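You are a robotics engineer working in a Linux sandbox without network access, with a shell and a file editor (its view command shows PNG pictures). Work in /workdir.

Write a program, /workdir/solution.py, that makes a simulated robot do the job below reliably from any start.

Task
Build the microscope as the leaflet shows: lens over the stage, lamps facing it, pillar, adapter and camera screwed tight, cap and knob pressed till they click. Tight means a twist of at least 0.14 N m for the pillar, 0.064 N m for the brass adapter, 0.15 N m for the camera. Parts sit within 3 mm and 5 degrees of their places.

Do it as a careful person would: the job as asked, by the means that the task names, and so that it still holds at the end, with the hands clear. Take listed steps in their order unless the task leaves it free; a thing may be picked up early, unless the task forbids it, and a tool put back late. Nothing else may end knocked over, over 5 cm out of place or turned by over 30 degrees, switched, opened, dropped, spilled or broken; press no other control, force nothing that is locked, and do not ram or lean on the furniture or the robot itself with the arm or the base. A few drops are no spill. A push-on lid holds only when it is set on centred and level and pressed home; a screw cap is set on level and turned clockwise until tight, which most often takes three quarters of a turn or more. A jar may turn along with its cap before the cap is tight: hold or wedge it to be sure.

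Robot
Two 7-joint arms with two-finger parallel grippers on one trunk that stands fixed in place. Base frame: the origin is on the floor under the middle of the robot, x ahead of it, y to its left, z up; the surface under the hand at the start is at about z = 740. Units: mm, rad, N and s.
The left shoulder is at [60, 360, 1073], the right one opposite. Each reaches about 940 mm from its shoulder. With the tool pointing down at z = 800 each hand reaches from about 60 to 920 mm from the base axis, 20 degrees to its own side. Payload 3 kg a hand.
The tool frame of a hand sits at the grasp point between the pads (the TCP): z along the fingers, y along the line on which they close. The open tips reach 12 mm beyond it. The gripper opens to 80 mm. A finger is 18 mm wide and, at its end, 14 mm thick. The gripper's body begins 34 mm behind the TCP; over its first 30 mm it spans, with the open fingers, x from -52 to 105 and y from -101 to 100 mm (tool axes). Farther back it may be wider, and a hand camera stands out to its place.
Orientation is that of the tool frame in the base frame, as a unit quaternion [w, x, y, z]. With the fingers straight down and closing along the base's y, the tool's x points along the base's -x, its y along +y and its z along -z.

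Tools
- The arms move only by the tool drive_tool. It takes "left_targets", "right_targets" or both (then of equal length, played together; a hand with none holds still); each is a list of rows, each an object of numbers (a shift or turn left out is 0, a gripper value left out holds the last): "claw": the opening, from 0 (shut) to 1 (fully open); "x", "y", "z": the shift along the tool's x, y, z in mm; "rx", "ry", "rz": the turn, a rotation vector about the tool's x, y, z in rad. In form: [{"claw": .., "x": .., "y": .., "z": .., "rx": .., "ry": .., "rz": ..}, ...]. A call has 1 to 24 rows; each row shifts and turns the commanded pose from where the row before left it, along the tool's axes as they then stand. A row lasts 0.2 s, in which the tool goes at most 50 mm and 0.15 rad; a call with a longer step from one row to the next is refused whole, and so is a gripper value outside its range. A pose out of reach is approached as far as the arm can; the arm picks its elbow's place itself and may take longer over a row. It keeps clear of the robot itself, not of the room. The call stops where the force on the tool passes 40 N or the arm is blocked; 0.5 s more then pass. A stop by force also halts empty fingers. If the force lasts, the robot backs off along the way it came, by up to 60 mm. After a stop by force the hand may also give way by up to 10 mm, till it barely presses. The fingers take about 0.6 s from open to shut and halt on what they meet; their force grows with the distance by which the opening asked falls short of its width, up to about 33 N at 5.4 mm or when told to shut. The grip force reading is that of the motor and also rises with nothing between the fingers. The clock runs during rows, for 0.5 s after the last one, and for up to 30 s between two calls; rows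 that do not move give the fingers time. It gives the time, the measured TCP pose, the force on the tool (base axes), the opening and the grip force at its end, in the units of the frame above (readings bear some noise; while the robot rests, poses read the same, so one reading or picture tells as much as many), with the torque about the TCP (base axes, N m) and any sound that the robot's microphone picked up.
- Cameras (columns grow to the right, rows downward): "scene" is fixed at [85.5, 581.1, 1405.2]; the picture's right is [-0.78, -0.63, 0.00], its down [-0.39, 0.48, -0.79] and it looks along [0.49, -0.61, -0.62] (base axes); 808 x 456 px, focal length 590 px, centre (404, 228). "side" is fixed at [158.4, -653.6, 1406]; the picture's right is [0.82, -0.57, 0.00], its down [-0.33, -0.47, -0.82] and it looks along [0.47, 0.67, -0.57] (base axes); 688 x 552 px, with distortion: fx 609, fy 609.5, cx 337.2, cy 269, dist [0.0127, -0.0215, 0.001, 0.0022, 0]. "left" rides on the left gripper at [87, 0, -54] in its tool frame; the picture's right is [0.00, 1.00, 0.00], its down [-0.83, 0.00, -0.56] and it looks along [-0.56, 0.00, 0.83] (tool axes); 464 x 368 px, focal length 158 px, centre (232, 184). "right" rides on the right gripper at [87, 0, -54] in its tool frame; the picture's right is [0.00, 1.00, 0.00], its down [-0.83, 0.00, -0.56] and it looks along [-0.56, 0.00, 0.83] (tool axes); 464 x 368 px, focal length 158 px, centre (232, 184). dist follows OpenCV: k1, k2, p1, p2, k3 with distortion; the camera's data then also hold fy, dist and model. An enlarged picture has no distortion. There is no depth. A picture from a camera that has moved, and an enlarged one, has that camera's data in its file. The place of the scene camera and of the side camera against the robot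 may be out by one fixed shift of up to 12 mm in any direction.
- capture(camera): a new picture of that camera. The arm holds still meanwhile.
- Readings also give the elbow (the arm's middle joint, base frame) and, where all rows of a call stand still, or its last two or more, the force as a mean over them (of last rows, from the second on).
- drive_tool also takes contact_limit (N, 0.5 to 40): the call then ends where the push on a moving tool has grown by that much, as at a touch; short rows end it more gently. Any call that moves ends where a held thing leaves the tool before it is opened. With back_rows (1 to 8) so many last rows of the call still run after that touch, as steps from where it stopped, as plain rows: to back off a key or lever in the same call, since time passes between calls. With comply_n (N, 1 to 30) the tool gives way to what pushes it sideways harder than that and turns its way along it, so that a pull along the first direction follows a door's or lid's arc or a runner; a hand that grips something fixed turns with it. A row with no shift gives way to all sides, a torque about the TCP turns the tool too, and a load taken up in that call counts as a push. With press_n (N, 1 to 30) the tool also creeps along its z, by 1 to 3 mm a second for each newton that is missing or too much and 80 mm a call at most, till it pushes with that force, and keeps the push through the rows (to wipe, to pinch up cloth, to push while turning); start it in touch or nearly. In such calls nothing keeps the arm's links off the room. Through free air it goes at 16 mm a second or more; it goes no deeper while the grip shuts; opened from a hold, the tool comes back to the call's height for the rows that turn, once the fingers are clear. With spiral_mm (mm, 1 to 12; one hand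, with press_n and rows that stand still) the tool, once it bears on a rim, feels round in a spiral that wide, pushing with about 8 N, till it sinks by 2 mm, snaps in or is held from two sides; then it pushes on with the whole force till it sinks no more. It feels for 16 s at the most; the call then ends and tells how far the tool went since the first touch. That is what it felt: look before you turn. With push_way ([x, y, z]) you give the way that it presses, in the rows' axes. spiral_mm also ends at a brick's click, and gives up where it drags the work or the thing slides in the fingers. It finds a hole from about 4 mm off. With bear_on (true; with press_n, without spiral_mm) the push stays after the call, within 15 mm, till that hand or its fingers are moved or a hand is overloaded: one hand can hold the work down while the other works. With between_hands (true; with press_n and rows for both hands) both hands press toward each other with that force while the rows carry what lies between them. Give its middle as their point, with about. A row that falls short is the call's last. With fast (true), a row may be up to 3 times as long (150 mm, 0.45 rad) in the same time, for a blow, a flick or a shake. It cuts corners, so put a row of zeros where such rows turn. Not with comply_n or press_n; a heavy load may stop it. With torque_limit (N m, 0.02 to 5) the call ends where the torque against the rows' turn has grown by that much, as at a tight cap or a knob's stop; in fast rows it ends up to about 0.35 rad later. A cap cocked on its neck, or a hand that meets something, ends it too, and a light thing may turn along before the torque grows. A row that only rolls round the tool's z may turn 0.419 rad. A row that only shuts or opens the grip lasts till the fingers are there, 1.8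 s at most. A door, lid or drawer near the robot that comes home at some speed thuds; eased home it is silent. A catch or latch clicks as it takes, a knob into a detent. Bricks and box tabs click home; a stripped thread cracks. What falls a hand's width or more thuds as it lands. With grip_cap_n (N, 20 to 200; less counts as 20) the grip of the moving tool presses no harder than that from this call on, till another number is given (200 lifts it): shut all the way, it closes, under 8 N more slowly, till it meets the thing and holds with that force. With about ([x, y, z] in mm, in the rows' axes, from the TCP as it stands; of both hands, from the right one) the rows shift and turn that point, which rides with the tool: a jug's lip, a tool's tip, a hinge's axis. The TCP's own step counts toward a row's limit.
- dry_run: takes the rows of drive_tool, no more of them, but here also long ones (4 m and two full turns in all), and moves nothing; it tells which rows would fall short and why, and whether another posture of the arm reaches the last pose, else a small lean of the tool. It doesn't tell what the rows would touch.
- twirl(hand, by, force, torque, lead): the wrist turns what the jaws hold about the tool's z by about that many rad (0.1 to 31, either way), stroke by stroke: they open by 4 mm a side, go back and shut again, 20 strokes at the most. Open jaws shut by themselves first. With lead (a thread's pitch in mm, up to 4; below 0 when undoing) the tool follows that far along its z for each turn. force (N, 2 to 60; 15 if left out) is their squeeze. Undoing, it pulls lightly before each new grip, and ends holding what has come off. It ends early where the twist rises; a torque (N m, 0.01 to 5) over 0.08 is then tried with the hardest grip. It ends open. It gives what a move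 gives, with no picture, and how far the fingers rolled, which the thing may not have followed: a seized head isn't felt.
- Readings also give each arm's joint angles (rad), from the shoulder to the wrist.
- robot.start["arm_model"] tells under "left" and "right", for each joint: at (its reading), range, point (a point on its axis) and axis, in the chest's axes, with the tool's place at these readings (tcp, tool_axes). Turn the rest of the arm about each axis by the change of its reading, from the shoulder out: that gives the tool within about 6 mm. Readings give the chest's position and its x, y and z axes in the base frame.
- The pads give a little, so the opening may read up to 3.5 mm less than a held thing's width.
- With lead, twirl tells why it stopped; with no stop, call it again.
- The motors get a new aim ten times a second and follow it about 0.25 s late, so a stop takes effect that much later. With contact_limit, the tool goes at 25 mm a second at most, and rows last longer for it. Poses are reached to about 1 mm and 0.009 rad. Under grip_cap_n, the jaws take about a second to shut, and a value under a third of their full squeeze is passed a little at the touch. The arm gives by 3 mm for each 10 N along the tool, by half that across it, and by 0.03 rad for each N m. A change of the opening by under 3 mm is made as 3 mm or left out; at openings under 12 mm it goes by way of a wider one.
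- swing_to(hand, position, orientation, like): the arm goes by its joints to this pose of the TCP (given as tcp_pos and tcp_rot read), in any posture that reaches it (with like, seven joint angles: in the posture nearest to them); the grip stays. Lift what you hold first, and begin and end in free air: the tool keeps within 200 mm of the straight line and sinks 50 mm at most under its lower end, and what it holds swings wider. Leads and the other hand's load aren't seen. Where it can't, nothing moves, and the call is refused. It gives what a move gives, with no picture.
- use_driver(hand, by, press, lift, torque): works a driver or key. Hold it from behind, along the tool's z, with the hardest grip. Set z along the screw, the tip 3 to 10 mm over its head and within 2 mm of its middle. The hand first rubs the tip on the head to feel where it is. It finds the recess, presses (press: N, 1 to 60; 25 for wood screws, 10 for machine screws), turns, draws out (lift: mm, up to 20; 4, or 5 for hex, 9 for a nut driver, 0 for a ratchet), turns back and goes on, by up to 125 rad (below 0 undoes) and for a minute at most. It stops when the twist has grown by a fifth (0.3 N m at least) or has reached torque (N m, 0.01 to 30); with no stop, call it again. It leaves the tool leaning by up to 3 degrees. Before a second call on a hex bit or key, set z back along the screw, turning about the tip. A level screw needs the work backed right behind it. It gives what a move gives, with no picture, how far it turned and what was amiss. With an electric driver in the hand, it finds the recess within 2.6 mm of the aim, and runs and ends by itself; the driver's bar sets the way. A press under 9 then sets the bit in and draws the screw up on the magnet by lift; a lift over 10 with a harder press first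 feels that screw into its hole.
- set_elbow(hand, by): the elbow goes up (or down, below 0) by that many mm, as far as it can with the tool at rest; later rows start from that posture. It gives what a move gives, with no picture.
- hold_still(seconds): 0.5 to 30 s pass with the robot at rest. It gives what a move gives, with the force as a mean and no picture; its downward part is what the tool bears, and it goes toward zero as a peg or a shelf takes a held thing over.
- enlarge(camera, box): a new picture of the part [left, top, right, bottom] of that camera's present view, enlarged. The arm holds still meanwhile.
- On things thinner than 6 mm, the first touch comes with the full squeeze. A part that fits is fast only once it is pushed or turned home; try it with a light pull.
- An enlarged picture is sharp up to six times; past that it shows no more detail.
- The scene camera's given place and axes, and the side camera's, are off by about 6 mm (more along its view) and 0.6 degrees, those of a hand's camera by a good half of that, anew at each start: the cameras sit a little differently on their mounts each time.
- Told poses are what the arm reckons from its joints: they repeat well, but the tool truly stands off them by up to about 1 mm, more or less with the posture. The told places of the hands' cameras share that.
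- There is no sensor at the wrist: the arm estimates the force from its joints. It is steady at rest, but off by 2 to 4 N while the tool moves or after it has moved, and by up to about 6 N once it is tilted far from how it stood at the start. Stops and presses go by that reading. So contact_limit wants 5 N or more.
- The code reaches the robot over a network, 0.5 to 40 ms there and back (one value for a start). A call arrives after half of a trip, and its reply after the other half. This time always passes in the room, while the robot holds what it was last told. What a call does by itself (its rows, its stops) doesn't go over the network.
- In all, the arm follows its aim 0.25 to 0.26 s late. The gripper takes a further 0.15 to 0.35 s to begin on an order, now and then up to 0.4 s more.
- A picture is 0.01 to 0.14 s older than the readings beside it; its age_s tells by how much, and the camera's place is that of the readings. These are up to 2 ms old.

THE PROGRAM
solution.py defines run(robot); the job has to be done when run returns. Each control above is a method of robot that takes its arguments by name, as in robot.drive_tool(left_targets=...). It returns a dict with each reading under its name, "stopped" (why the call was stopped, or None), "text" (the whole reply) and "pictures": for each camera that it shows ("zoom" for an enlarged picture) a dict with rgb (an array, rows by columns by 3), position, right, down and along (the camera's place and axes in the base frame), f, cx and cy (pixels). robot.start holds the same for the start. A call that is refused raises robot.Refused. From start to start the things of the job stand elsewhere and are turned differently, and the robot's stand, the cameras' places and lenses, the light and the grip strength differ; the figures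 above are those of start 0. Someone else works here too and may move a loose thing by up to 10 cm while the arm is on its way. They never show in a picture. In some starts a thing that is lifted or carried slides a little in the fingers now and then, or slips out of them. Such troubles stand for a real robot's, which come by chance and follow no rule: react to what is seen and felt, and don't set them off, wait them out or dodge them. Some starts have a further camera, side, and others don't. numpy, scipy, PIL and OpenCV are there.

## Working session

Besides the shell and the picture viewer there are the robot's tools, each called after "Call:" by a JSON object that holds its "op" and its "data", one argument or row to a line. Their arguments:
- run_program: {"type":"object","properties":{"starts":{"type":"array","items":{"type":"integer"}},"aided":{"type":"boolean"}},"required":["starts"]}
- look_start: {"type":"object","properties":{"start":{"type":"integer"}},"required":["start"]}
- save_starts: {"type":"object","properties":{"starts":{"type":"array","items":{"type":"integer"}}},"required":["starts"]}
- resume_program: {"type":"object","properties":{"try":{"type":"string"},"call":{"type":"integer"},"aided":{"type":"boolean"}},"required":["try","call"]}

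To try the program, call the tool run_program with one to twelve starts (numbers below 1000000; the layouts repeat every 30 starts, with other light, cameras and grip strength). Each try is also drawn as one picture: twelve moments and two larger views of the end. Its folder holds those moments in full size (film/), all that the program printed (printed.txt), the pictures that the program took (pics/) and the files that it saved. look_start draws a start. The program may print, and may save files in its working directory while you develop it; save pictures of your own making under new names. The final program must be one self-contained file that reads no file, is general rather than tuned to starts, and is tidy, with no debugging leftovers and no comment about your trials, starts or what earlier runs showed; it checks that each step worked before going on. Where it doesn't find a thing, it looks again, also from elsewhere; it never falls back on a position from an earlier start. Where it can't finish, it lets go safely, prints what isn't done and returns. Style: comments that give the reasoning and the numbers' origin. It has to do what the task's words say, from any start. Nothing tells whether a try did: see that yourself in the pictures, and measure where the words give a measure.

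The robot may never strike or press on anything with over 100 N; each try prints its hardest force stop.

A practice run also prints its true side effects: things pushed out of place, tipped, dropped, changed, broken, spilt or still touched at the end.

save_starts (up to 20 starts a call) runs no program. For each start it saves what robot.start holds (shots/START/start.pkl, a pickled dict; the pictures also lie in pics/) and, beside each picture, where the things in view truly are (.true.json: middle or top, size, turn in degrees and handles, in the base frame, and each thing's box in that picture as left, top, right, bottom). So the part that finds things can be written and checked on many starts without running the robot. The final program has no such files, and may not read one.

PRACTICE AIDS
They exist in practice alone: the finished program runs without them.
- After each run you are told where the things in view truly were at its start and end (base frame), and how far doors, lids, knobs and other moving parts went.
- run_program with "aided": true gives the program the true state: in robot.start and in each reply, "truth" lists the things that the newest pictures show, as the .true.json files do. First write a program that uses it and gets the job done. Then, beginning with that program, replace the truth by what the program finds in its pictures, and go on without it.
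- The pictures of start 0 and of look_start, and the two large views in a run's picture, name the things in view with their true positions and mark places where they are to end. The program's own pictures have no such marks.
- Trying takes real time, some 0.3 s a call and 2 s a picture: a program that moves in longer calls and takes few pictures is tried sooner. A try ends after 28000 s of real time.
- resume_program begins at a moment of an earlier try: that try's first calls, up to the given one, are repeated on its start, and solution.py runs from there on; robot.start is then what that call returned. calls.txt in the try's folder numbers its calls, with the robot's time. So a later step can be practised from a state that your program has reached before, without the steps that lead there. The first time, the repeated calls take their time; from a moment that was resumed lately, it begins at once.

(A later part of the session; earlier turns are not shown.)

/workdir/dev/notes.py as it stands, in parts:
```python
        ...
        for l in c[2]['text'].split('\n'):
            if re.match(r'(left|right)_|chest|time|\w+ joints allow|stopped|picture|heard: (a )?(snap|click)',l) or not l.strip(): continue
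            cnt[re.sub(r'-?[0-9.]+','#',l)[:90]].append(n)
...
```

Call:
{"op": "run_program", "data": {
  "starts": [341,343,346,348,350,352,354,356,359,360,365,367]
}}

```text
start 341: the program ran to its end; ended at 2010 s after 1493 calls; force stops 3, the hardest at 40 N; side effects: none; picture: runs/062_start341/film.png
truly, at the start (base frame, mm): stage disc middle [543.0, 125.0, 761.0], turned -90.0 degrees; lamp middle [663.0, -132.0, 757.0], turned 17.0 degrees; lamp middle [769.0, -353.0, 770.0], turned -43.0 degrees; height sleeve middle [739.0, 279.0, 783.0], turned -174.0 degrees; focus arm middle [630.0, 200.0, 765.0], turned -90.0 degrees; zoom lens middle [734.0, -190.0, 784.0], turned -19.0 degrees; dimmer knob middle [548.0, 291.0, 756.0], turned 146.0 degrees; pillar middle [743.0, 115.0, 837.0], turned -90.0 degrees; pillar cap middle [763.0, -269.0, 755.0], turned -178.0 degrees; brass adapter middle [831.0, -311.0, 758.0], turned -120.0 degrees; camera middle [520.0, 32.0, 771.0], turned 28.0 degrees; microscope foot middle [658.0, -15.0, 764.0], turned -90.0 degrees; microscope work board middle [643.0, -15.0, 751.0], turned -90.0 degrees; white charging lead middle [767.0, -410.0, 742.0]
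truly, at the end (base frame, mm): stage disc middle [633.0, -16.0, 765.0], turned -64.0 degrees; lamp middle [633.0, 36.0, 796.0], turned -90.0 degrees; lamp middle [633.0, -68.0, 796.0], turned 90.0 degrees; height sleeve middle [723.0, -16.0, 803.0], turned -164.0 degrees; focus arm middle [674.0, -16.0, 854.0], turned -91.0 degrees; zoom lens middle [634.0, -16.0, 833.0], turned 72.0 degrees; dimmer knob middle [585.0, 39.0, 775.0], turned -55.0 degrees; pillar middle [723.0, -16.0, 857.0], turned -10.0 degrees; pillar cap middle [723.0, -16.0, 945.0], turned -150.0 degrees; brass adapter middle [632.0, -15.0, 882.0], turned 14.0 degrees; camera middle [631.0, -15.0, 917.0], turned -121.0 degrees
The disc is 0.0 mm aside, 0.9 mm above and 1.3 degrees off its seat.
The lamp is 0.2 mm aside, 0.6 mm above and 0.4 degrees off its seat.
The lamp is 0.6 mm aside, -0.6 mm above and 3.6 degrees off its seat.
The knob is 0.7 mm aside, 0.6 mm above and 0.5 degrees off its seat.
The pillar is 0.6 mm aside, -0.3 mm above and 0.1 degrees off its seat.
The sleeve is 0.7 mm aside, -0.2 mm above and 0.2 degrees off its seat.
The focus arm is 0.4 mm aside, 1.0 mm above and 1.6 degrees off its seat.
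The cap is 0.2 mm aside, -2.3 mm above and 0.5 degrees off its seat.
The lens is 0.4 mm aside, -0.2 mm above and 0.2 degrees off its seat.
The adapter is 0.3 mm aside, 0.2 mm above and 0.7 degrees off its seat.
The camera is 0.3 mm aside, 0.0 mm above and 1.1 degrees off its seat.
Trouble: the lens is not over the stage.
The camera is 0.5 mm aside, -0.8 mm above and 1.8 degrees off its seat.
The camera is 1.0 mm aside, -0.7 mm above and 0.7 degrees off its seat.
Trouble: the lens is not over the stage.
The camera is 0.2 mm aside, 0.0 mm above and 1.6 degrees off its seat.
The lamp is 0.6 mm aside, 1.0 mm above and 1.1 degrees off its seat.
The lamp is 0.6 mm aside, -0.3 mm above and 0.9 degrees off its seat.
The camera is 0.2 mm aside, -0.0 mm above and 1.6 degrees off its seat.
The microscope is built.

start 343: the program ran to its end; ended at 1969 s after 1399 calls; force stops 1, the hardest at 40 N; side effects: none; picture: runs/062_start343/film.png
truly, at the start (base frame, mm): stage disc middle [493.0, 175.0, 761.0], turned -90.0 degrees; lamp middle [757.0, -77.0, 753.0], turned -70.0 degrees; lamp middle [688.0, -244.0, 757.0], turned 65.0 degrees; height sleeve middle [775.0, 268.0, 775.0], turned -82.0 degrees; focus arm middle [627.0, 275.0, 765.0], turned 110.0 degrees; zoom lens middle [640.0, -89.0, 784.0], turned 123.0 degrees; dimmer knob middle [446.0, 255.0, 756.0], turned 154.0 degrees; pillar middle [693.0, 165.0, 837.0], turned -90.0 degrees; pillar cap middle [779.0, -268.0, 747.0], turned 19.0 degrees; brass adapter middle [698.0, -198.0, 766.0], turned -102.0 degrees; camera middle [547.0, -119.0, 771.0], turned -27.0 degrees; microscope foot middle [608.0, 35.0, 764.0], turned -90.0 degrees; microscope work board middle [593.0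, 35.0, 751.0], turned -90.0 degrees; white charging lead middle [717.0, -360.0, 742.0]
truly, at the end (base frame, mm): stage disc middle [581.0, 37.0, 765.0], turned -42.0 degrees; lamp middle [581.0, 88.0, 796.0], turned -90.0 degrees; lamp middle [581.0, -16.0, 796.0], turned 90.0 degrees; height sleeve middle [671.0, 36.0, 803.0], turned -109.0 degrees; focus arm middle [623.0, 37.0, 854.0], turned -91.0 degrees; zoom lens middle [582.0, 37.0, 833.0], turned -153.0 degrees; dimmer knob middle [534.0, 90.0, 775.0], turned -40.0 degrees; pillar middle [671.0, 36.0, 857.0], turned -15.0 degrees; pillar cap middle [671.0, 36.0, 945.0], turned 23.0 degrees; brass adapter middle [581.0, 37.0, 882.0], turned -21.0 degrees; camera middle [580.0, 36.0, 917.0], turned 137.0 degrees
The disc is 0.6 mm aside, 1.0 mm above and 0.3 degrees off its seat.
The lamp is 0.6 mm aside, 0.4 mm above and 0.8 degrees off its seat.
The lamp is 0.2 mm aside, -0.5 mm above and 2.5 degrees off its seat.
The knob is 0.7 mm aside, 0.5 mm above and 0.3 degrees off its seat.
The pillar is 0.4 mm aside, -0.4 mm above and 0.1 degrees off its seat.
The sleeve is 0.6 mm aside, 0.0 mm above and 0.2 degrees off its seat.
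The focus arm is 0.2 mm aside, 0.9 mm above and 1.5 degrees off its seat.
The cap is 0.3 mm aside, -1.3 mm above and 0.2 degrees off its seat.
The lens is 0.2 mm aside, -0.1 mm above and 0.7 degrees off its seat.
Trouble: the adapter slipped out of the right hand.
The adapter is 0.3 mm aside, 0.1 mm above and 0.7 degrees off its seat.
The camera is 0.2 mm aside, -0.7 mm above and 0.9 degrees off its seat.
The camera is 0.6 mm aside, -0.1 mm above and 1.5 degrees off its seat.
The lamp is 0.5 mm aside, 0.7 mm above and 0.6 degrees off its seat.
The lamp is 0.2 mm aside, -0.4 mm above and 0.9 degrees off its seat.
The camera is 0.3 mm aside, -0.2 mm above and 0.5 degrees off its seat.
The microscope is built.

start 346: the program ran to its end; ended at 2117 s after 1522 calls; force stops 2, the hardest at 40 N; side effects: none; picture: runs/062_start346/film.png
truly, at the start (base frame, mm): stage disc middle [493.0, 175.0, 761.0], turned -90.0 degrees; lamp middle [461.0, 38.0, 757.0], turned 74.0 degrees; lamp middle [436.0, -191.0, 770.0], turned 54.0 degrees; height sleeve middle [777.0, 266.0, 775.0], turned -40.0 degrees; focus arm middle [579.0, 250.0, 765.0], turned -90.0 degrees; zoom lens middle [688.0, -116.0, 784.0], turned 85.0 degrees; dimmer knob middle [469.0, 362.0, 751.0], turned -1.0 degrees; pillar middle [693.0, 165.0, 837.0], turned -90.0 degrees; pillar cap middle [670.0, -198.0, 755.0], turned 158.0 degrees; brass adapter middle [781.0, -227.0, 757.0], turned -97.0 degrees; camera middle [550.0, -91.0, 771.0], turned -46.0 degrees; white charging lead middle [717.0, -360.0, 742.0]; microscope foot middle [608.0, 35.0, 764.0], turned -90.0 degrees; microscope work board middle [593.0, 35.0, 751.0], turned -90.0 degrees; small flat plug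 middle [816.0, -334.0, 744.0], turned -90.0 degrees; wide plug middle [817.0, -386.0, 744.0], turned -90.0 degrees
truly, at the end (base frame, mm): stage disc middle [581.0, 35.0, 765.0], turned -45.0 degrees; lamp middle [581.0, 87.0, 796.0], turned -90.0 degrees; lamp middle [582.0, -18.0, 796.0], turned 90.0 degrees; height sleeve middle [672.0, 35.0, 803.0], turned -66.0 degrees; focus arm middle [623.0, 35.0, 854.0], turned -90.0 degrees; zoom lens middle [582.0, 34.0, 833.0], turned 86.0 degrees; dimmer knob middle [533.0, 89.0, 775.0], turned 62.0 degrees; pillar middle [671.0, 35.0, 857.0], turned -10.0 degrees; pillar cap middle [671.0, 35.0, 945.0], turned 175.0 degrees; brass adapter middle [580.0, 35.0, 882.0], turned 88.0 degrees; camera middle [579.0, 35.0, 917.0], turned 116.0 degrees
The disc is 0.3 mm aside, 0.7 mm above and 1.0 degrees off its seat.
The lamp is 0.6 mm aside, 0.1 mm above and 1.1 degrees off its seat.
The lamp is 0.2 mm aside, 0.0 mm above and 2.1 degrees off its seat.
The knob is 0.8 mm aside, 0.5 mm above and 0.6 degrees off its seat.
The pillar is 0.3 mm aside, -0.4 mm above and 0.1 degrees off its seat.
The sleeve is 0.4 mm aside, -0.0 mm above and 0.2 degrees off its seat.
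The focus arm is 0.2 mm aside, 0.9 mm above and 1.4 degrees off its seat.
The cap is 0.0 mm aside, -0.9 mm above and 0.2 degrees off its seat.
The lens is 0.4 mm aside, -0.0 mm above and 0.1 degrees off its seat.
Trouble: the adapter slipped out of the right hand.
The adapter is 0.2 mm aside, 0.6 mm above and 0.7 degrees off its seat.
The camera is 0.4 mm aside, -1.2 mm above and 1.2 degrees off its seat.
The camera is 0.6 mm aside, -1.0 mm above and 1.0 degrees off its seat.
Trouble: the lens is not over the stage.
The camera is 0.3 mm aside, -0.9 mm above and 1.0 degrees off its seat.
The lamp is 0.1 mm aside, 0.2 mm above and 0.5 degrees off its seat.
The lamp is 0.2 mm aside, -0.3 mm above and 1.0 degrees off its seat.
The camera is 0.3 mm aside, -0.5 mm above and 0.8 degrees off its seat.
The microscope is built.

start 348: the program ran to its end; ended at 2397 s after 1763 calls; force stops 0; side effects: none; picture: runs/062_start348/film.png
truly, at the start (base frame, mm): stage disc middle [393.0, 125.0, 761.0], turned -90.0 degrees; lamp middle [494.0, -142.0, 757.0], turned -155.0 degrees; lamp middle [349.0, -297.0, 757.0], turned 70.0 degrees; height sleeve middle [627.0, 262.0, 783.0], turned -126.0 degrees; focus arm middle [507.0, 202.0, 765.0], turned 176.0 degrees; zoom lens middle [692.0, -19.0, 763.0], turned 111.0 degrees; dimmer knob middle [434.0, 272.0, 756.0], turned 147.0 degrees; pillar middle [593.0, 115.0, 837.0], turned -90.0 degrees; pillar cap middle [339.0, -236.0, 753.0], turned -130.0 degrees; brass adapter middle [600.0, -269.0, 766.0], turned -119.0 degrees; camera middle [374.0, -89.0, 771.0], turned 98.0 degrees; microscope foot middle [508.0, -15.0, 764.0], turned -90.0 degrees; microscope work board middle [493.0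, -15.0, 751.0], turned -90.0 degrees; white charging lead middle [617.0, -410.0, 742.0]; microscope leaflet middle [826.0, 10.0, 873.0], turned -94.0 degrees; small flat plug middle [716.0, -384.0, 744.0], turned -90.0 degrees
truly, at the end (base frame, mm): stage disc middle [485.0, -13.0, 765.0], turned -135.0 degrees; lamp middle [485.0, 39.0, 796.0], turned -90.0 degrees; lamp middle [484.0, -65.0, 796.0], turned 90.0 degrees; height sleeve middle [575.0, -13.0, 803.0], turned -108.0 degrees; focus arm middle [526.0, -13.0, 854.0], turned -91.0 degrees; zoom lens middle [485.0, -12.0, 833.0], turned 96.0 degrees; dimmer knob middle [437.0, 41.0, 775.0], turned 84.0 degrees; pillar middle [574.0, -13.0, 857.0], turned -20.0 degrees; pillar cap middle [574.0, -13.0, 945.0], turned -120.0 degrees; brass adapter middle [484.0, -13.0, 882.0], turned 96.0 degrees; camera middle [482.0, -13.0, 917.0], turned -3.0 degrees
The disc is 0.9 mm aside, 1.6 mm above and 0.9 degrees off its seat.
Trouble: the lamp has slid in the fingers.
The lamp is 1.3 mm aside, 1.3 mm above and 3.2 degrees off its seat.
The lamp is 0.7 mm aside, 1.0 mm above and 0.8 degrees off its seat.
Trouble: there is no way to put the knob in its place.
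Trouble: the knob slipped out of the left hand.
The knob is 1.0 mm aside, 0.9 mm above and 0.5 degrees off its seat.
Trouble: there is no room to turn the pillar.
The pillar is 0.3 mm aside, -0.5 mm above and 0.1 degrees off its seat.
The sleeve is 0.2 mm aside, 0.7 mm above and 0.4 degrees off its seat.
Trouble: there is no way to put the focus arm in its place.
The focus arm is 0.6 mm aside, 1.1 mm above and 1.4 degrees off its seat.
The cap is 0.1 mm aside, -0.8 mm above and 0.2 degrees off its seat.
The lens is 0.7 mm aside, -0.1 mm above and 0.3 degrees off its seat.
The adapter is 0.2 mm aside, 0.3 mm above and 0.3 degrees off its seat.
The camera is 0.3 mm aside, -1.0 mm above and 0.4 degrees off its seat.
The camera is 0.3 mm aside, -1.0 mm above and 0.6 degrees off its seat.
Trouble: the lens is not over the stage.
The camera is 0.2 mm aside, -0.9 mm above and 0.4 degrees off its seat.
The lamp is 0.2 mm aside, 0.9 mm above and 0.3 degrees off its seat.
The lamp is 0.4 mm aside, 0.4 mm above and 2.9 degrees off its seat.
The camera is 0.3 mm aside, -1.3 mm above and 0.3 degrees off its seat.
The microscope is built.

start 350: the program ran to its end; ended at 2459 s after 1680 calls; force stops 7, the hardest at 40 N; side effects: none; picture: runs/062_start350/film.png
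truly, at the start (base frame, mm): stage disc middle [493.0, 225.0, 761.0], turned -90.0 degrees; lamp middle [753.0, 104.0, 755.0], turned 47.0 degrees; lamp middle [460.0, -201.0, 757.0], turned 49.0 degrees; height sleeve middle [648.0, 379.0, 783.0], turned 90.0 degrees; focus arm middle [464.0, 347.0, 765.0], turned 119.0 degrees; zoom lens middle [693.0, -45.0, 784.0], turned -90.0 degrees; dimmer knob middle [585.0, 384.0, 756.0], turned -137.0 degrees; pillar middle [693.0, 215.0, 837.0], turned -90.0 degrees; pillar cap middle [456.0, -136.0, 755.0], turned 120.0 degrees; brass adapter middle [726.0, -206.0, 766.0], turned -174.0 degrees; camera middle [471.0, 63.0, 771.0], turned 165.0 degrees; microscope foot middle [608.0, 85.0, 764.0], turned -90.0 degrees; white charging lead middle [717.0, -310.0, 742.0]; microscope work board middle [593.0, 85.0, 751.0], turned -90.0 degrees; small flat plug middle [816.0, -284.0, 744.0], turned -90.0 degrees; wide plug middle [817.0, -336.0, 744.0], turned -90.0 degrees
truly, at the end (base frame, mm): stage disc middle [590.0, 86.0, 765.0], turned -51.0 degrees; lamp middle [590.0, 137.0, 796.0], turned -91.0 degrees; lamp middle [589.0, 33.0, 796.0], turned 89.0 degrees; height sleeve middle [680.0, 84.0, 803.0], turned -151.0 degrees; focus arm middle [631.0, 85.0, 854.0], turned -91.0 degrees; zoom lens middle [590.0, 86.0, 833.0], turned -34.0 degrees; dimmer knob middle [542.0, 140.0, 775.0], turned 177.0 degrees; pillar middle [679.0, 85.0, 857.0], turned -17.0 degrees; pillar cap middle [679.0, 85.0, 945.0], turned 119.0 degrees; brass adapter middle [588.0, 85.0, 882.0], turned -119.0 degrees; camera middle [587.0, 85.0, 917.0], turned 146.0 degrees
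The disc is 0.6 mm aside, 1.5 mm above and 0.6 degrees off its seat.
The lamp is 0.5 mm aside, 0.5 mm above and 0.9 degrees off its seat.
The lamp is 0.3 mm aside, 1.0 mm above and 1.8 degrees off its seat.
The knob is 0.8 mm aside, 0.8 mm above and 0.6 degrees off its seat.
The pillar is 0.3 mm aside, -0.0 mm above and 0.1 degrees off its seat.
The sleeve is 0.5 mm aside, 0.2 mm above and 0.2 degrees off its seat.
The focus arm is 0.3 mm aside, 1.0 mm above and 1.3 degrees off its seat.
Trouble: the lens is not over the stage.
The focus arm is 0.5 mm aside, 1.0 mm above and 1.2 degrees off its seat.
The cap is 0.3 mm aside, -1.2 mm above and 0.7 degrees off its seat.
The lens is 0.3 mm aside, 0.0 mm above and 0.6 degrees off its seat.
The adapter is 0.4 mm aside, 0.5 mm above and 0.8 degrees off its seat.
The camera is 0.5 mm aside, -0.9 mm above and 0.5 degrees off its seat.
The camera is 0.5 mm aside, -1.1 mm above and 1.1 degrees off its seat.
The lamp is 0.2 mm aside, 0.7 mm above and 0.6 degrees off its seat.
The lamp is 0.2 mm aside, 0.6 mm above and 0.8 degrees off its seat.
The camera is 0.6 mm aside, -1.2 mm above and 1.0 degrees off its seat.
The microscope is built.

start 352: the program ran to its end; ended at 2189 s after 1585 calls; force stops 2, the hardest at 40 N; side effects: none; picture: runs/062_start352/film.png
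truly, at the start (base frame, mm): stage disc middle [443.0, 225.0, 761.0], turned -90.0 degrees; lamp middle [437.0, -18.0, 757.0], turned -81.0 degrees; lamp middle [383.0, -159.0, 770.0], turned -44.0 degrees; height sleeve middle [753.0, 311.0, 757.0], turned -89.0 degrees; focus arm middle [563.0, 278.0, 765.0], turned -1.0 degrees; zoom lens middle [747.0, 81.0, 763.0], turned -99.0 degrees; dimmer knob middle [490.0, 367.0, 756.0], turned -54.0 degrees; pillar middle [643.0, 215.0, 837.0], turned -90.0 degrees; pillar cap middle [627.0, -140.0, 755.0], turned -36.0 degrees; brass adapter middle [707.0, -222.0, 762.0], turned 161.0 degrees; camera middle [710.0, 26.0, 767.0], turned -136.0 degrees; white charging lead middle [667.0, -310.0, 742.0]; microscope foot middle [558.0, 85.0, 764.0], turned -90.0 degrees; small flat plug middle [766.0, -284.0, 744.0], turned -90.0 degrees; microscope work board middle [543.0, 85.0, 751.0], turned -90.0 degrees; wide plug middle [767.0, -336.0, 744.0], turned -90.0 degrees
truly, at the end (base frame, mm): stage disc middle [533.0, 84.0, 765.0], turned -136.0 degrees; lamp middle [534.0, 136.0, 796.0], turned -90.0 degrees; lamp middle [533.0, 32.0, 796.0], turned 90.0 degrees; height sleeve middle [623.0, 84.0, 803.0], turned 17.0 degrees; focus arm middle [575.0, 84.0, 854.0], turned -91.0 degrees; zoom lens middle [534.0, 84.0, 833.0], turned 6.0 degrees; dimmer knob middle [486.0, 138.0, 775.0], turned 118.0 degrees; pillar middle [624.0, 84.0, 857.0], turned -4.0 degrees; pillar cap middle [623.0, 84.0, 945.0], turned -38.0 degrees; brass adapter middle [533.0, 85.0, 882.0], turned -73.0 degrees; camera middle [532.0, 85.0, 917.0], turned 129.0 degrees
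The disc is 0.4 mm aside, 0.9 mm above and 0.2 degrees off its seat.
The lamp is 0.5 mm aside, 0.7 mm above and 2.2 degrees off its seat.
The lamp is 0.2 mm aside, 0.8 mm above and 2.9 degrees off its seat.
The knob is 0.7 mm aside, 0.4 mm above and 1.4 degrees off its seat.
The pillar is 0.1 mm aside, -0.0 mm above and 0.1 degrees off its seat.
The sleeve is 0.6 mm aside, -0.4 mm above and 0.2 degrees off its seat.
The focus arm is 0.1 mm aside, 1.4 mm above and 1.7 degrees off its seat.
The cap is 0.2 mm aside, -0.2 mm above and 0.2 degrees off its seat.
The lens is 0.6 mm aside, 0.1 mm above and 0.5 degrees off its seat.
The adapter is 0.2 mm aside, 0.3 mm above and 0.3 degrees off its seat.
Trouble: the right hand ran into something.
The camera is 0.1 mm aside, -0.8 mm above and 0.0 degrees off its seat.
The camera is 0.3 mm aside, -0.8 mm above and 0.8 degrees off its seat.
Trouble: the lens is not over the stage.
The camera is 0.1 mm aside, -0.6 mm above and 0.2 degrees off its seat.
The lamp is 0.2 mm aside, 0.6 mm above and 0.8 degrees off its seat.
The lamp is 0.0 mm aside, 0.4 mm above and 0.8 degrees off its seat.
The camera is 0.2 mm aside, -0.3 mm above and 1.0 degrees off its seat.
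The microscope is built.

start 354: the program ran to its end; ended at 2424 s after 1717 calls; force stops 1, the hardest at 40 N; side effects: none; picture: runs/062_start354/film.png
truly, at the start (base frame, mm): stage disc middle [543.0, 75.0, 761.0], turned -90.0 degrees; lamp middle [534.0, -76.0, 757.0], turned -75.0 degrees; lamp middle [752.0, -279.0, 757.0], turned -91.0 degrees; height sleeve middle [755.0, 167.0, 783.0], turned 178.0 degrees; focus arm middle [638.0, 213.0, 765.0], turned -47.0 degrees; zoom lens middle [517.0, -172.0, 784.0], turned -112.0 degrees; dimmer knob middle [473.0, 145.0, 751.0], turned -89.0 degrees; pillar middle [743.0, 65.0, 837.0], turned -90.0 degrees; pillar cap middle [827.0, -394.0, 747.0], turned 167.0 degrees; brass adapter middle [825.0, -316.0, 758.0], turned 16.0 degrees; camera middle [842.0, -220.0, 762.0], turned 18.0 degrees; microscope foot middle [658.0, -65.0, 764.0], turned -90.0 degrees; microscope work board middle [643.0, -65.0, 751.0], turned -90.0 degrees
truly, at the end (base frame, mm): stage disc middle [633.0, -67.0, 765.0], turned -43.0 degrees; lamp middle [633.0, -14.0, 796.0], turned -90.0 degrees; lamp middle [633.0, -119.0, 796.0], turned 90.0 degrees; height sleeve middle [723.0, -67.0, 803.0], turned -176.0 degrees; focus arm middle [675.0, -66.0, 854.0], turned -90.0 degrees; zoom lens middle [634.0, -67.0, 833.0], turned -115.0 degrees; dimmer knob middle [586.0, -12.0, 775.0], turned 116.0 degrees; pillar middle [723.0, -67.0, 857.0], turned -29.0 degrees; pillar cap middle [723.0, -67.0, 945.0], turned 164.0 degrees; brass adapter middle [632.0, -66.0, 882.0], turned 55.0 degrees; camera middle [631.0, -66.0, 917.0], turned -76.0 degrees
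The disc is 0.6 mm aside, 0.4 mm above and 1.2 degrees off its seat.
The lamp is 0.1 mm aside, -0.0 mm above and 3.8 degrees off its seat.
The lamp is 0.9 mm aside, 0.0 mm above and 1.1 degrees off its seat.
Trouble: there is no way to put the knob in its place.
The knob is 0.9 mm aside, 0.2 mm above and 0.3 degrees off its seat.
Trouble: there is no way to put the pillar in its place.
Trouble: there is no way to put the pillar in its place.
The pillar is 0.5 mm aside, -0.2 mm above and 0.1 degrees off its seat.
The sleeve is 0.2 mm aside, -0.2 mm above and 0.1 degrees off its seat.
The focus arm is 0.2 mm aside, 0.6 mm above and 1.8 degrees off its seat.
The cap is 0.2 mm aside, -1.0 mm above and 0.1 degrees off its seat.
The lens is 0.3 mm aside, -0.0 mm above and 0.4 degrees off its seat.
The adapter is 0.1 mm aside, 0.3 mm above and 0.3 degrees off its seat.
The camera is 0.1 mm aside, -1.1 mm above and 0.8 degrees off its seat.
The camera is 0.3 mm aside, -1.2 mm above and 1.3 degrees off its seat.
Trouble: the lens is not over the stage.
The camera is 0.2 mm aside, -1.0 mm above and 0.9 degrees off its seat.
The lamp is 0.4 mm aside, 0.1 mm above and 0.7 degrees off its seat.
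The lamp is 0.2 mm aside, -0.3 mm above and 1.1 degrees off its seat.
The camera is 0.2 mm aside, -0.9 mm above and 0.7 degrees off its seat.
The microscope is built.

start 356: the program ran to its end; ended at 2220 s after 1604 calls; force stops 0; side effects: none; picture: runs/062_start356/film.png
truly, at the start (base frame, mm): stage disc middle [493.0, 175.0, 761.0], turned -90.0 degrees; lamp middle [526.0, -75.0, 757.0], turned 38.0 degrees; lamp middle [442.0, -242.0, 757.0], turned -85.0 degrees; height sleeve middle [799.0, 276.0, 758.0], turned -84.0 degrees; focus arm middle [641.0, 338.0, 765.0], turned -149.0 degrees; zoom lens middle [707.0, -83.0, 784.0], turned -81.0 degrees; dimmer knob middle [475.0, 365.0, 751.0], turned -170.0 degrees; pillar middle [693.0, 165.0, 837.0], turned -90.0 degrees; pillar cap middle [668.0, -182.0, 755.0], turned -113.0 degrees; brass adapter middle [761.0, -224.0, 762.0], turned 79.0 degrees; camera middle [432.0, 43.0, 768.0], turned 57.0 degrees; microscope foot middle [608.0, 35.0, 764.0], turned -90.0 degrees; microscope work board middle [593.0, 35.0, 751.0], turned -90.0 degrees; white charging lead middle [717.0, -360.0, 742.0]; small flat plug middle [816.0, -334.0, 744.0], turned -90.0 degrees
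truly, at the end (base frame, mm): stage disc middle [583.0, 36.0, 765.0], turned -137.0 degrees; lamp middle [583.0, 87.0, 796.0], turned -90.0 degrees; lamp middle [583.0, -17.0, 796.0], turned 90.0 degrees; height sleeve middle [673.0, 35.0, 803.0], turned -17.0 degrees; focus arm middle [624.0, 35.0, 854.0], turned -89.0 degrees; zoom lens middle [584.0, 34.0, 833.0], turned -21.0 degrees; dimmer knob middle [535.0, 89.0, 775.0], turned 41.0 degrees; pillar middle [673.0, 36.0, 857.0], turned -8.0 degrees; pillar cap middle [673.0, 36.0, 945.0], turned 44.0 degrees; brass adapter middle [582.0, 35.0, 882.0], turned -168.0 degrees; camera middle [581.0, 35.0, 917.0], turned -7.0 degrees
The disc is 0.3 mm aside, 0.9 mm above and 0.2 degrees off its seat.
The lamp is 0.6 mm aside, 0.6 mm above and 2.8 degrees off its seat.
The lamp is 2.0 mm aside, 0.7 mm above and 4.3 degrees off its seat.
The knob is 0.6 mm aside, -0.0 mm above and 1.4 degrees off its seat.
The pillar is 0.2 mm aside, -0.4 mm above and 0.0 degrees off its seat.
The sleeve is 0.5 mm aside, 0.4 mm above and 0.1 degrees off its seat.
The focus arm is 0.2 mm aside, 0.9 mm above and 1.5 degrees off its seat.
Trouble: the cap slipped out of the right hand.
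Trouble: the cap is not where it was.
The cap is 0.2 mm aside, -0.9 mm above and 0.2 degrees off its seat.
The lens is 0.6 mm aside, -0.2 mm above and 0.5 degrees off its seat.
The adapter is 0.1 mm aside, 0.2 mm above and 0.4 degrees off its seat.
The camera is 0.8 mm aside, -0.3 mm above and 0.2 degrees off its seat.
The camera is 0.7 mm aside, -0.4 mm above and 0.1 degrees off its seat.
Trouble: the lens is not over the stage.
The camera is 0.6 mm aside, -0.8 mm above and 0.2 degrees off its seat.
The lamp is 0.4 mm aside, 0.2 mm above and 0.3 degrees off its seat.
The lamp is 0.3 mm aside, -0.5 mm above and 1.6 degrees off its seat.
The camera is 0.6 mm aside, -0.7 mm above and 0.2 degrees off its seat.
The microscope is built.

start 359: the program ran to its end; ended at 2002 s after 1491 calls; force stops 5, the hardest at 40 N; side effects: none; picture: runs/062_start359/film.png
truly, at the start (base frame, mm): stage disc middle [493.0, 175.0, 761.0], turned -90.0 degrees; lamp middle [441.0, -112.0, 757.0], turned 95.0 degrees; lamp middle [724.0, -291.0, 770.0], turned -177.0 degrees; height sleeve middle [707.0, 289.0, 783.0], turned 103.0 degrees; focus arm middle [579.0, 250.0, 765.0], turned -90.0 degrees; zoom lens middle [790.0, 88.0, 773.0], turned 128.0 degrees; dimmer knob middle [547.0, 338.0, 756.0], turned -142.0 degrees; pillar middle [693.0, 165.0, 837.0], turned -90.0 degrees; pillar cap middle [438.0, -244.0, 753.0], turned -138.0 degrees; brass adapter middle [787.0, -227.0, 758.0], turned -8.0 degrees; camera middle [562.0, -95.0, 771.0], turned 167.0 degrees; microscope foot middle [608.0, 35.0, 764.0], turned -90.0 degrees; microscope work board middle [593.0, 35.0, 751.0], turned -90.0 degrees; white charging lead middle [717.0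, -360.0, 742.0]; small flat plug middle [816.0, -334.0, 744.0], turned -90.0 degrees; wide plug middle [817.0, -386.0, 744.0], turned -90.0 degrees
truly, at the end (base frame, mm): stage disc middle [585.0, 35.0, 765.0], turned -132.0 degrees; lamp middle [585.0, 87.0, 796.0], turned -90.0 degrees; lamp middle [585.0, -16.0, 796.0], turned 90.0 degrees; height sleeve middle [675.0, 35.0, 803.0], turned 93.0 degrees; focus arm middle [627.0, 35.0, 854.0], turned -90.0 degrees; zoom lens middle [586.0, 36.0, 833.0], turned 153.0 degrees; dimmer knob middle [537.0, 90.0, 775.0], turned 23.0 degrees; pillar middle [675.0, 35.0, 857.0], turned -14.0 degrees; pillar cap middle [675.0, 35.0, 945.0], turned -103.0 degrees; brass adapter middle [585.0, 35.0, 882.0], turned -24.0 degrees; camera middle [584.0, 35.0, 917.0], turned -36.0 degrees
The disc is 0.6 mm aside, 0.7 mm above and 0.0 degrees off its seat.
The lamp is 0.3 mm aside, 0.4 mm above and 2.0 degrees off its seat.
The lamp is 0.5 mm aside, 0.0 mm above and 0.4 degrees off its seat.
The knob is 0.8 mm aside, 0.2 mm above and 0.2 degrees off its seat.
The pillar is 0.2 mm aside, -0.2 mm above and 0.0 degrees off its seat.
The sleeve is 0.5 mm aside, 0.1 mm above and 0.1 degrees off its seat.
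Trouble: the focus arm is not where it was.
The focus arm is 0.1 mm aside, 0.4 mm above and 1.3 degrees off its seat.
The cap is 0.5 mm aside, -1.1 mm above and 0.6 degrees off its seat.
The lens is 0.5 mm aside, 0.0 mm above and 0.3 degrees off its seat.
The adapter is 0.2 mm aside, 0.3 mm above and 0.5 degrees off its seat.
The camera is 0.2 mm aside, -0.5 mm above and 0.4 degrees off its seat.
The camera is 0.2 mm aside, -0.3 mm above and 0.7 degrees off its seat.
The lamp is 0.4 mm aside, 0.2 mm above and 0.4 degrees off its seat.
The lamp is 0.4 mm aside, 0.0 mm above and 1.1 degrees off its seat.
The camera is 0.4 mm aside, -0.4 mm above and 0.8 degrees off its seat.
The microscope is built.

start 360: the program ran to its end; ended at 2121 s after 1529 calls; force stops 2, the hardest at 40 N; side effects: none; picture: runs/062_start360/film.png
truly, at the start (base frame, mm): stage disc middle [493.0, 125.0, 761.0], turned -90.0 degrees; lamp middle [750.0, -30.0, 756.0], turned 151.0 degrees; lamp middle [717.0, -376.0, 770.0], turned -69.0 degrees; height sleeve middle [651.0, 178.0, 783.0], turned 28.0 degrees; focus arm middle [569.0, 309.0, 763.0], turned -122.0 degrees; zoom lens middle [727.0, -149.0, 784.0], turned -32.0 degrees; dimmer knob middle [580.0, 208.0, 756.0], turned 83.0 degrees; pillar middle [693.0, 115.0, 837.0], turned -90.0 degrees; pillar cap middle [749.0, -231.0, 753.0], turned -122.0 degrees; brass adapter middle [689.0, -262.0, 766.0], turned 28.0 degrees; camera middle [469.0, -83.0, 771.0], turned 75.0 degrees; white charging lead middle [717.0, -410.0, 742.0]; microscope foot middle [608.0, -15.0, 764.0], turned -90.0 degrees; microscope work board middle [593.0, -15.0, 751.0], turned -90.0 degrees; small flat plug middle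 [816.0, -384.0, 744.0], turned -90.0 degrees; microscope leaflet middle [918.0, -105.0, 873.0], turned -88.0 degrees
truly, at the end (base frame, mm): stage disc middle [584.0, -14.0, 765.0], turned -130.0 degrees; lamp middle [584.0, 38.0, 796.0], turned -90.0 degrees; lamp middle [584.0, -66.0, 796.0], turned 90.0 degrees; height sleeve middle [675.0, -14.0, 803.0], turned 43.0 degrees; focus arm middle [626.0, -15.0, 854.0], turned -90.0 degrees; zoom lens middle [585.0, -15.0, 833.0], turned -17.0 degrees; dimmer knob middle [536.0, 40.0, 775.0], turned -134.0 degrees; pillar middle [674.0, -14.0, 857.0], turned -18.0 degrees; pillar cap middle [674.0, -14.0, 945.0], turned 55.0 degrees; brass adapter middle [583.0, -15.0, 882.0], turned 89.0 degrees; camera middle [582.0, -16.0, 917.0], turned -5.0 degrees
The disc is 0.5 mm aside, 1.6 mm above and 1.0 degrees off its seat.
The lamp is 0.4 mm aside, 1.3 mm above and 0.8 degrees off its seat.
The lamp is 0.3 mm aside, 0.8 mm above and 0.7 degrees off its seat.
The knob is 0.4 mm aside, 1.2 mm above and 0.1 degrees off its seat.
The pillar is 0.6 mm aside, 0.0 mm above and 0.2 degrees off its seat.
The sleeve is 0.7 mm aside, -0.1 mm above and 0.1 degrees off its seat.
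The focus arm is 0.6 mm aside, 1.0 mm above and 1.3 degrees off its seat.
Trouble: the lens is not over the stage.
The focus arm is 0.2 mm aside, 0.8 mm above and 1.5 degrees off its seat.
The cap is 0.2 mm aside, -0.4 mm above and 0.9 degrees off its seat.
The lens is 0.5 mm aside, 0.3 mm above and 0.4 degrees off its seat.
The adapter is 0.5 mm aside, 0.5 mm above and 0.7 degrees off its seat.
The camera is 0.4 mm aside, -1.0 mm above and 0.2 degrees off its seat.
The camera is 0.4 mm aside, -1.0 mm above and 0.3 degrees off its seat.
Trouble: the lens is not over the stage.
The camera is 0.2 mm aside, -1.2 mm above and 0.3 degrees off its seat.
The lamp is 0.4 mm aside, 0.8 mm above and 0.9 degrees off its seat.
The lamp is 0.1 mm aside, 0.4 mm above and 1.4 degrees off its seat.
The camera is 0.3 mm aside, -1.1 mm above and 0.3 degrees off its seat.
The microscope is built.

start 365: the program ran to its end; ended at 2075 s after 1481 calls; force stops 3, the hardest at 40 N; side effects: none; picture: runs/062_start365/film.png
truly, at the start (base frame, mm): stage disc middle [393.0, 225.0, 761.0], turned -90.0 degrees; lamp middle [352.0, 33.0, 757.0], turned -111.0 degrees; lamp middle [677.0, -226.0, 748.0], turned -40.0 degrees; height sleeve middle [669.0, 280.0, 775.0], turned -150.0 degrees; focus arm middle [479.0, 300.0, 765.0], turned -90.0 degrees; zoom lens middle [593.0, -45.0, 784.0], turned -90.0 degrees; dimmer knob middle [490.0, 384.0, 756.0], turned -15.0 degrees; pillar middle [593.0, 215.0, 837.0], turned -90.0 degrees; pillar cap middle [668.0, -122.0, 747.0], turned 47.0 degrees; brass adapter middle [578.0, -118.0, 766.0], turned 149.0 degrees; camera middle [499.0, -69.0, 771.0], turned 14.0 degrees; white charging lead middle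 [617.0, -310.0, 742.0]; small flat plug middle [716.0, -284.0, 744.0], turned -90.0 degrees; wide plug middle [717.0, -336.0, 744.0], turned -90.0 degrees; black charging lead middle [617.0, -434.0, 742.0]; microscope foot middle [508.0, 85.0, 764.0], turned -90.0 degrees
truly, at the end (base frame, mm): stage disc middle [484.0, 86.0, 765.0], turned -137.0 degrees; lamp middle [484.0, 138.0, 796.0], turned -91.0 degrees; lamp middle [483.0, 33.0, 796.0], turned 90.0 degrees; height sleeve middle [574.0, 85.0, 803.0], turned -175.0 degrees; focus arm middle [525.0, 85.0, 854.0], turned -90.0 degrees; zoom lens middle [485.0, 84.0, 833.0], turned -52.0 degrees; dimmer knob middle [436.0, 140.0, 775.0], turned 150.0 degrees; pillar middle [574.0, 85.0, 857.0], turned -19.0 degrees; pillar cap middle [574.0, 85.0, 945.0], turned 52.0 degrees; brass adapter middle [483.0, 84.0, 882.0], turned -90.0 degrees; camera middle [482.0, 84.0, 917.0], turned 111.0 degrees
The disc is 0.7 mm aside, 0.9 mm above and 0.3 degrees off its seat.
The lamp is 0.3 mm aside, 0.0 mm above and 1.6 degrees off its seat.
The lamp is 1.3 mm aside, 0.4 mm above and 2.8 degrees off its seat.
The knob is 0.6 mm aside, 0.5 mm above and 0.5 degrees off its seat.
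The pillar is 0.1 mm aside, -0.3 mm above and 0.1 degrees off its seat.
The sleeve is 0.3 mm aside, 0.1 mm above and 0.2 degrees off its seat.
The focus arm is 0.3 mm aside, 0.9 mm above and 1.7 degrees off its seat.
The cap is 0.2 mm aside, -1.1 mm above and 0.4 degrees off its seat.
The lens is 0.7 mm aside, -0.4 mm above and 0.6 degrees off its seat.
The adapter is 0.3 mm aside, 0.7 mm above and 0.4 degrees off its seat.
The camera is 0.3 mm aside, -0.7 mm above and 1.4 degrees off its seat.
The camera is 0.5 mm aside, -0.7 mm above and 1.1 degrees off its seat.
Trouble: the lens is not over the stage.
The camera is 0.3 mm aside, -0.6 mm above and 0.6 degrees off its seat.
The lamp is 0.3 mm aside, 0.4 mm above and 1.1 degrees off its seat.
The lamp is 0.1 mm aside, 0.6 mm above and 0.4 degrees off its seat.
The camera is 0.4 mm aside, -0.9 mm above and 0.8 degrees off its seat.
The microscope is built.

start 367: the program ran to its end; ended at 2437 s after 1781 calls; force stops 1, the hardest at 40 N; side effects: none; picture: runs/062_start367/film.png
truly, at the start (base frame, mm): stage disc middle [543.0, 125.0, 761.0], turned -90.0 degrees; lamp middle [585.0, -164.0, 757.0], turned 21.0 degrees; lamp middle [475.0, -275.0, 749.0], turned -12.0 degrees; height sleeve middle [855.0, 200.0, 757.0], turned -87.0 degrees; focus arm middle [629.0, 200.0, 765.0], turned -90.0 degrees; zoom lens middle [805.0, -66.0, 767.0], turned 142.0 degrees; dimmer knob middle [587.0, 304.0, 753.0], turned 175.0 degrees; pillar middle [743.0, 115.0, 837.0], turned -90.0 degrees; pillar cap middle [729.0, -224.0, 755.0], turned -10.0 degrees; brass adapter middle [808.0, -260.0, 762.0], turned -142.0 degrees; camera middle [505.0, -97.0, 771.0], turned -80.0 degrees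; microscope foot middle [658.0, -15.0, 764.0], turned -90.0 degrees; microscope work board middle [643.0, -15.0, 751.0], turned -90.0 degrees; white charging lead middle [767.0, -410.0, 742.0]; small flat plug middle [866.0, -384.0, 744.0], turned -90.0 degrees; wide plug middle [867.0, -436.0, 744.0], turned -90.0 degrees
truly, at the end (base frame, mm): stage disc middle [635.0, -15.0, 765.0], turned -40.0 degrees; lamp middle [635.0, 38.0, 796.0], turned -90.0 degrees; lamp middle [635.0, -66.0, 796.0], turned 90.0 degrees; height sleeve middle [725.0, -15.0, 803.0], turned -43.0 degrees; focus arm middle [677.0, -15.0, 854.0], turned -89.0 degrees; zoom lens middle [636.0, -16.0, 833.0], turned -173.0 degrees; dimmer knob middle [587.0, 40.0, 775.0], turned 75.0 degrees; pillar middle [725.0, -15.0, 857.0], turned -63.0 degrees; pillar cap middle [725.0, -15.0, 945.0], turned -12.0 degrees; brass adapter middle [634.0, -16.0, 882.0], turned -90.0 degrees; camera middle [633.0, -17.0, 917.0], turned 87.0 degrees
The disc is 0.5 mm aside, 2.5 mm above and 3.1 degrees off its seat.
The lamp is 0.2 mm aside, 1.1 mm above and 1.3 degrees off its seat.
The lamp is 0.4 mm aside, 0.7 mm above and 0.9 degrees off its seat.
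The knob is 0.4 mm aside, 1.1 mm above and 1.0 degrees off its seat.
Trouble: there is no way to put the pillar in its place.
The pillar is 0.5 mm aside, 0.0 mm above and 0.2 degrees off its seat.
The sleeve is 0.3 mm aside, -0.1 mm above and 0.2 degrees off its seat.
The focus arm is 0.4 mm aside, 0.8 mm above and 1.7 degrees off its seat.
Trouble: the lens is not over the stage.
The focus arm is 0.6 mm aside, 0.8 mm above and 1.2 degrees off its seat.
The cap is 0.2 mm aside, -0.3 mm above and 0.8 degrees off its seat.
The lens is 0.5 mm aside, 0.3 mm above and 0.6 degrees off its seat.
The adapter is 0.3 mm aside, 0.3 mm above and 0.2 degrees off its seat.
The camera is 0.3 mm aside, -1.5 mm above and 0.0 degrees off its seat.
Trouble: the lens is not over the stage.
The camera is 0.3 mm aside, -1.2 mm above and 1.7 degrees off its seat.
The camera is 0.3 mm aside, -1.2 mm above and 1.5 degrees off its seat.
Trouble: the lens is not over the stage.
The camera is 0.2 mm aside, -2.0 mm above and 0.3 degrees off its seat.
The lamp is 0.5 mm aside, 0.5 mm above and 0.8 degrees off its seat.
The lamp is 0.7 mm aside, 0.2 mm above and 0.2 degrees off its seat.
The camera is 0.2 mm aside, -1.7 mm above and 0.9 degrees off its seat.
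The microscope is built.
```

```bash
cd /workdir; for r in 057 058 062; do echo == $r; cat runs/${r}_*/printed.txt | grep Trouble | sed -E 's/left|right/X/' | sort | uniq -c | sort -rn; done
```

```text
== 057
     14 Trouble: the lens is not over the stage.
      3 Trouble: the lens slipped out of the X hand.
      2 Trouble: the lamp does not show in its place.
      1 Trouble: the sleeve slipped out of the X hand.
      1 Trouble: the knob slipped out of the X hand.
      1 Trouble: the knob is not where it was.
      1 Trouble: the focus arm is not where it was.
      1 Trouble: the cap slipped out of the X hand.
      1 Trouble: the camera is not where it was.
      1 Trouble: the X hand ran into something.
      1 Trouble: it doesn't show how the lens lies in the fingers.
== 058
     20 Trouble: the lens is not over the stage.
      8 Trouble: the pillar does not go in.
      3 Trouble: the knob is not where it was.
      2 Trouble: the knob has slid in the fingers.
      1 Trouble: there is no way to take the lamp.
      1 Trouble: the pillar slipped out of the X hand.
      1 Trouble: the lens slipped out of the X hand.
      1 Trouble: the lamp is not where it was.
      1 Trouble: the fingers closed on something other than the knob.
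      1 Trouble: the camera is not where it was.
      1 Trouble: the adapter is not where it was.
      1 Trouble: the X hand ran into something.
      1 Trouble: it doesn't show how the focus arm lies in the fingers.
== 062
     14 Trouble: the lens is not over the stage.
      3 Trouble: there is no way to put the pillar in its place.
      2 Trouble: there is no way to put the knob in its place.
      2 Trouble: the adapter slipped out of the X hand.
      1 Trouble: there is no way to put the focus arm in its place.
      1 Trouble: there is no room to turn the pillar.
      1 Trouble: the lamp has slid in the fingers.
      1 Trouble: the knob slipped out of the X hand.
      1 Trouble: the focus arm is not where it was.
      1 Trouble: the cap slipped out of the X hand.
      1 Trouble: the cap is not where it was.
      1 Trouble: the X hand ran into something.
```

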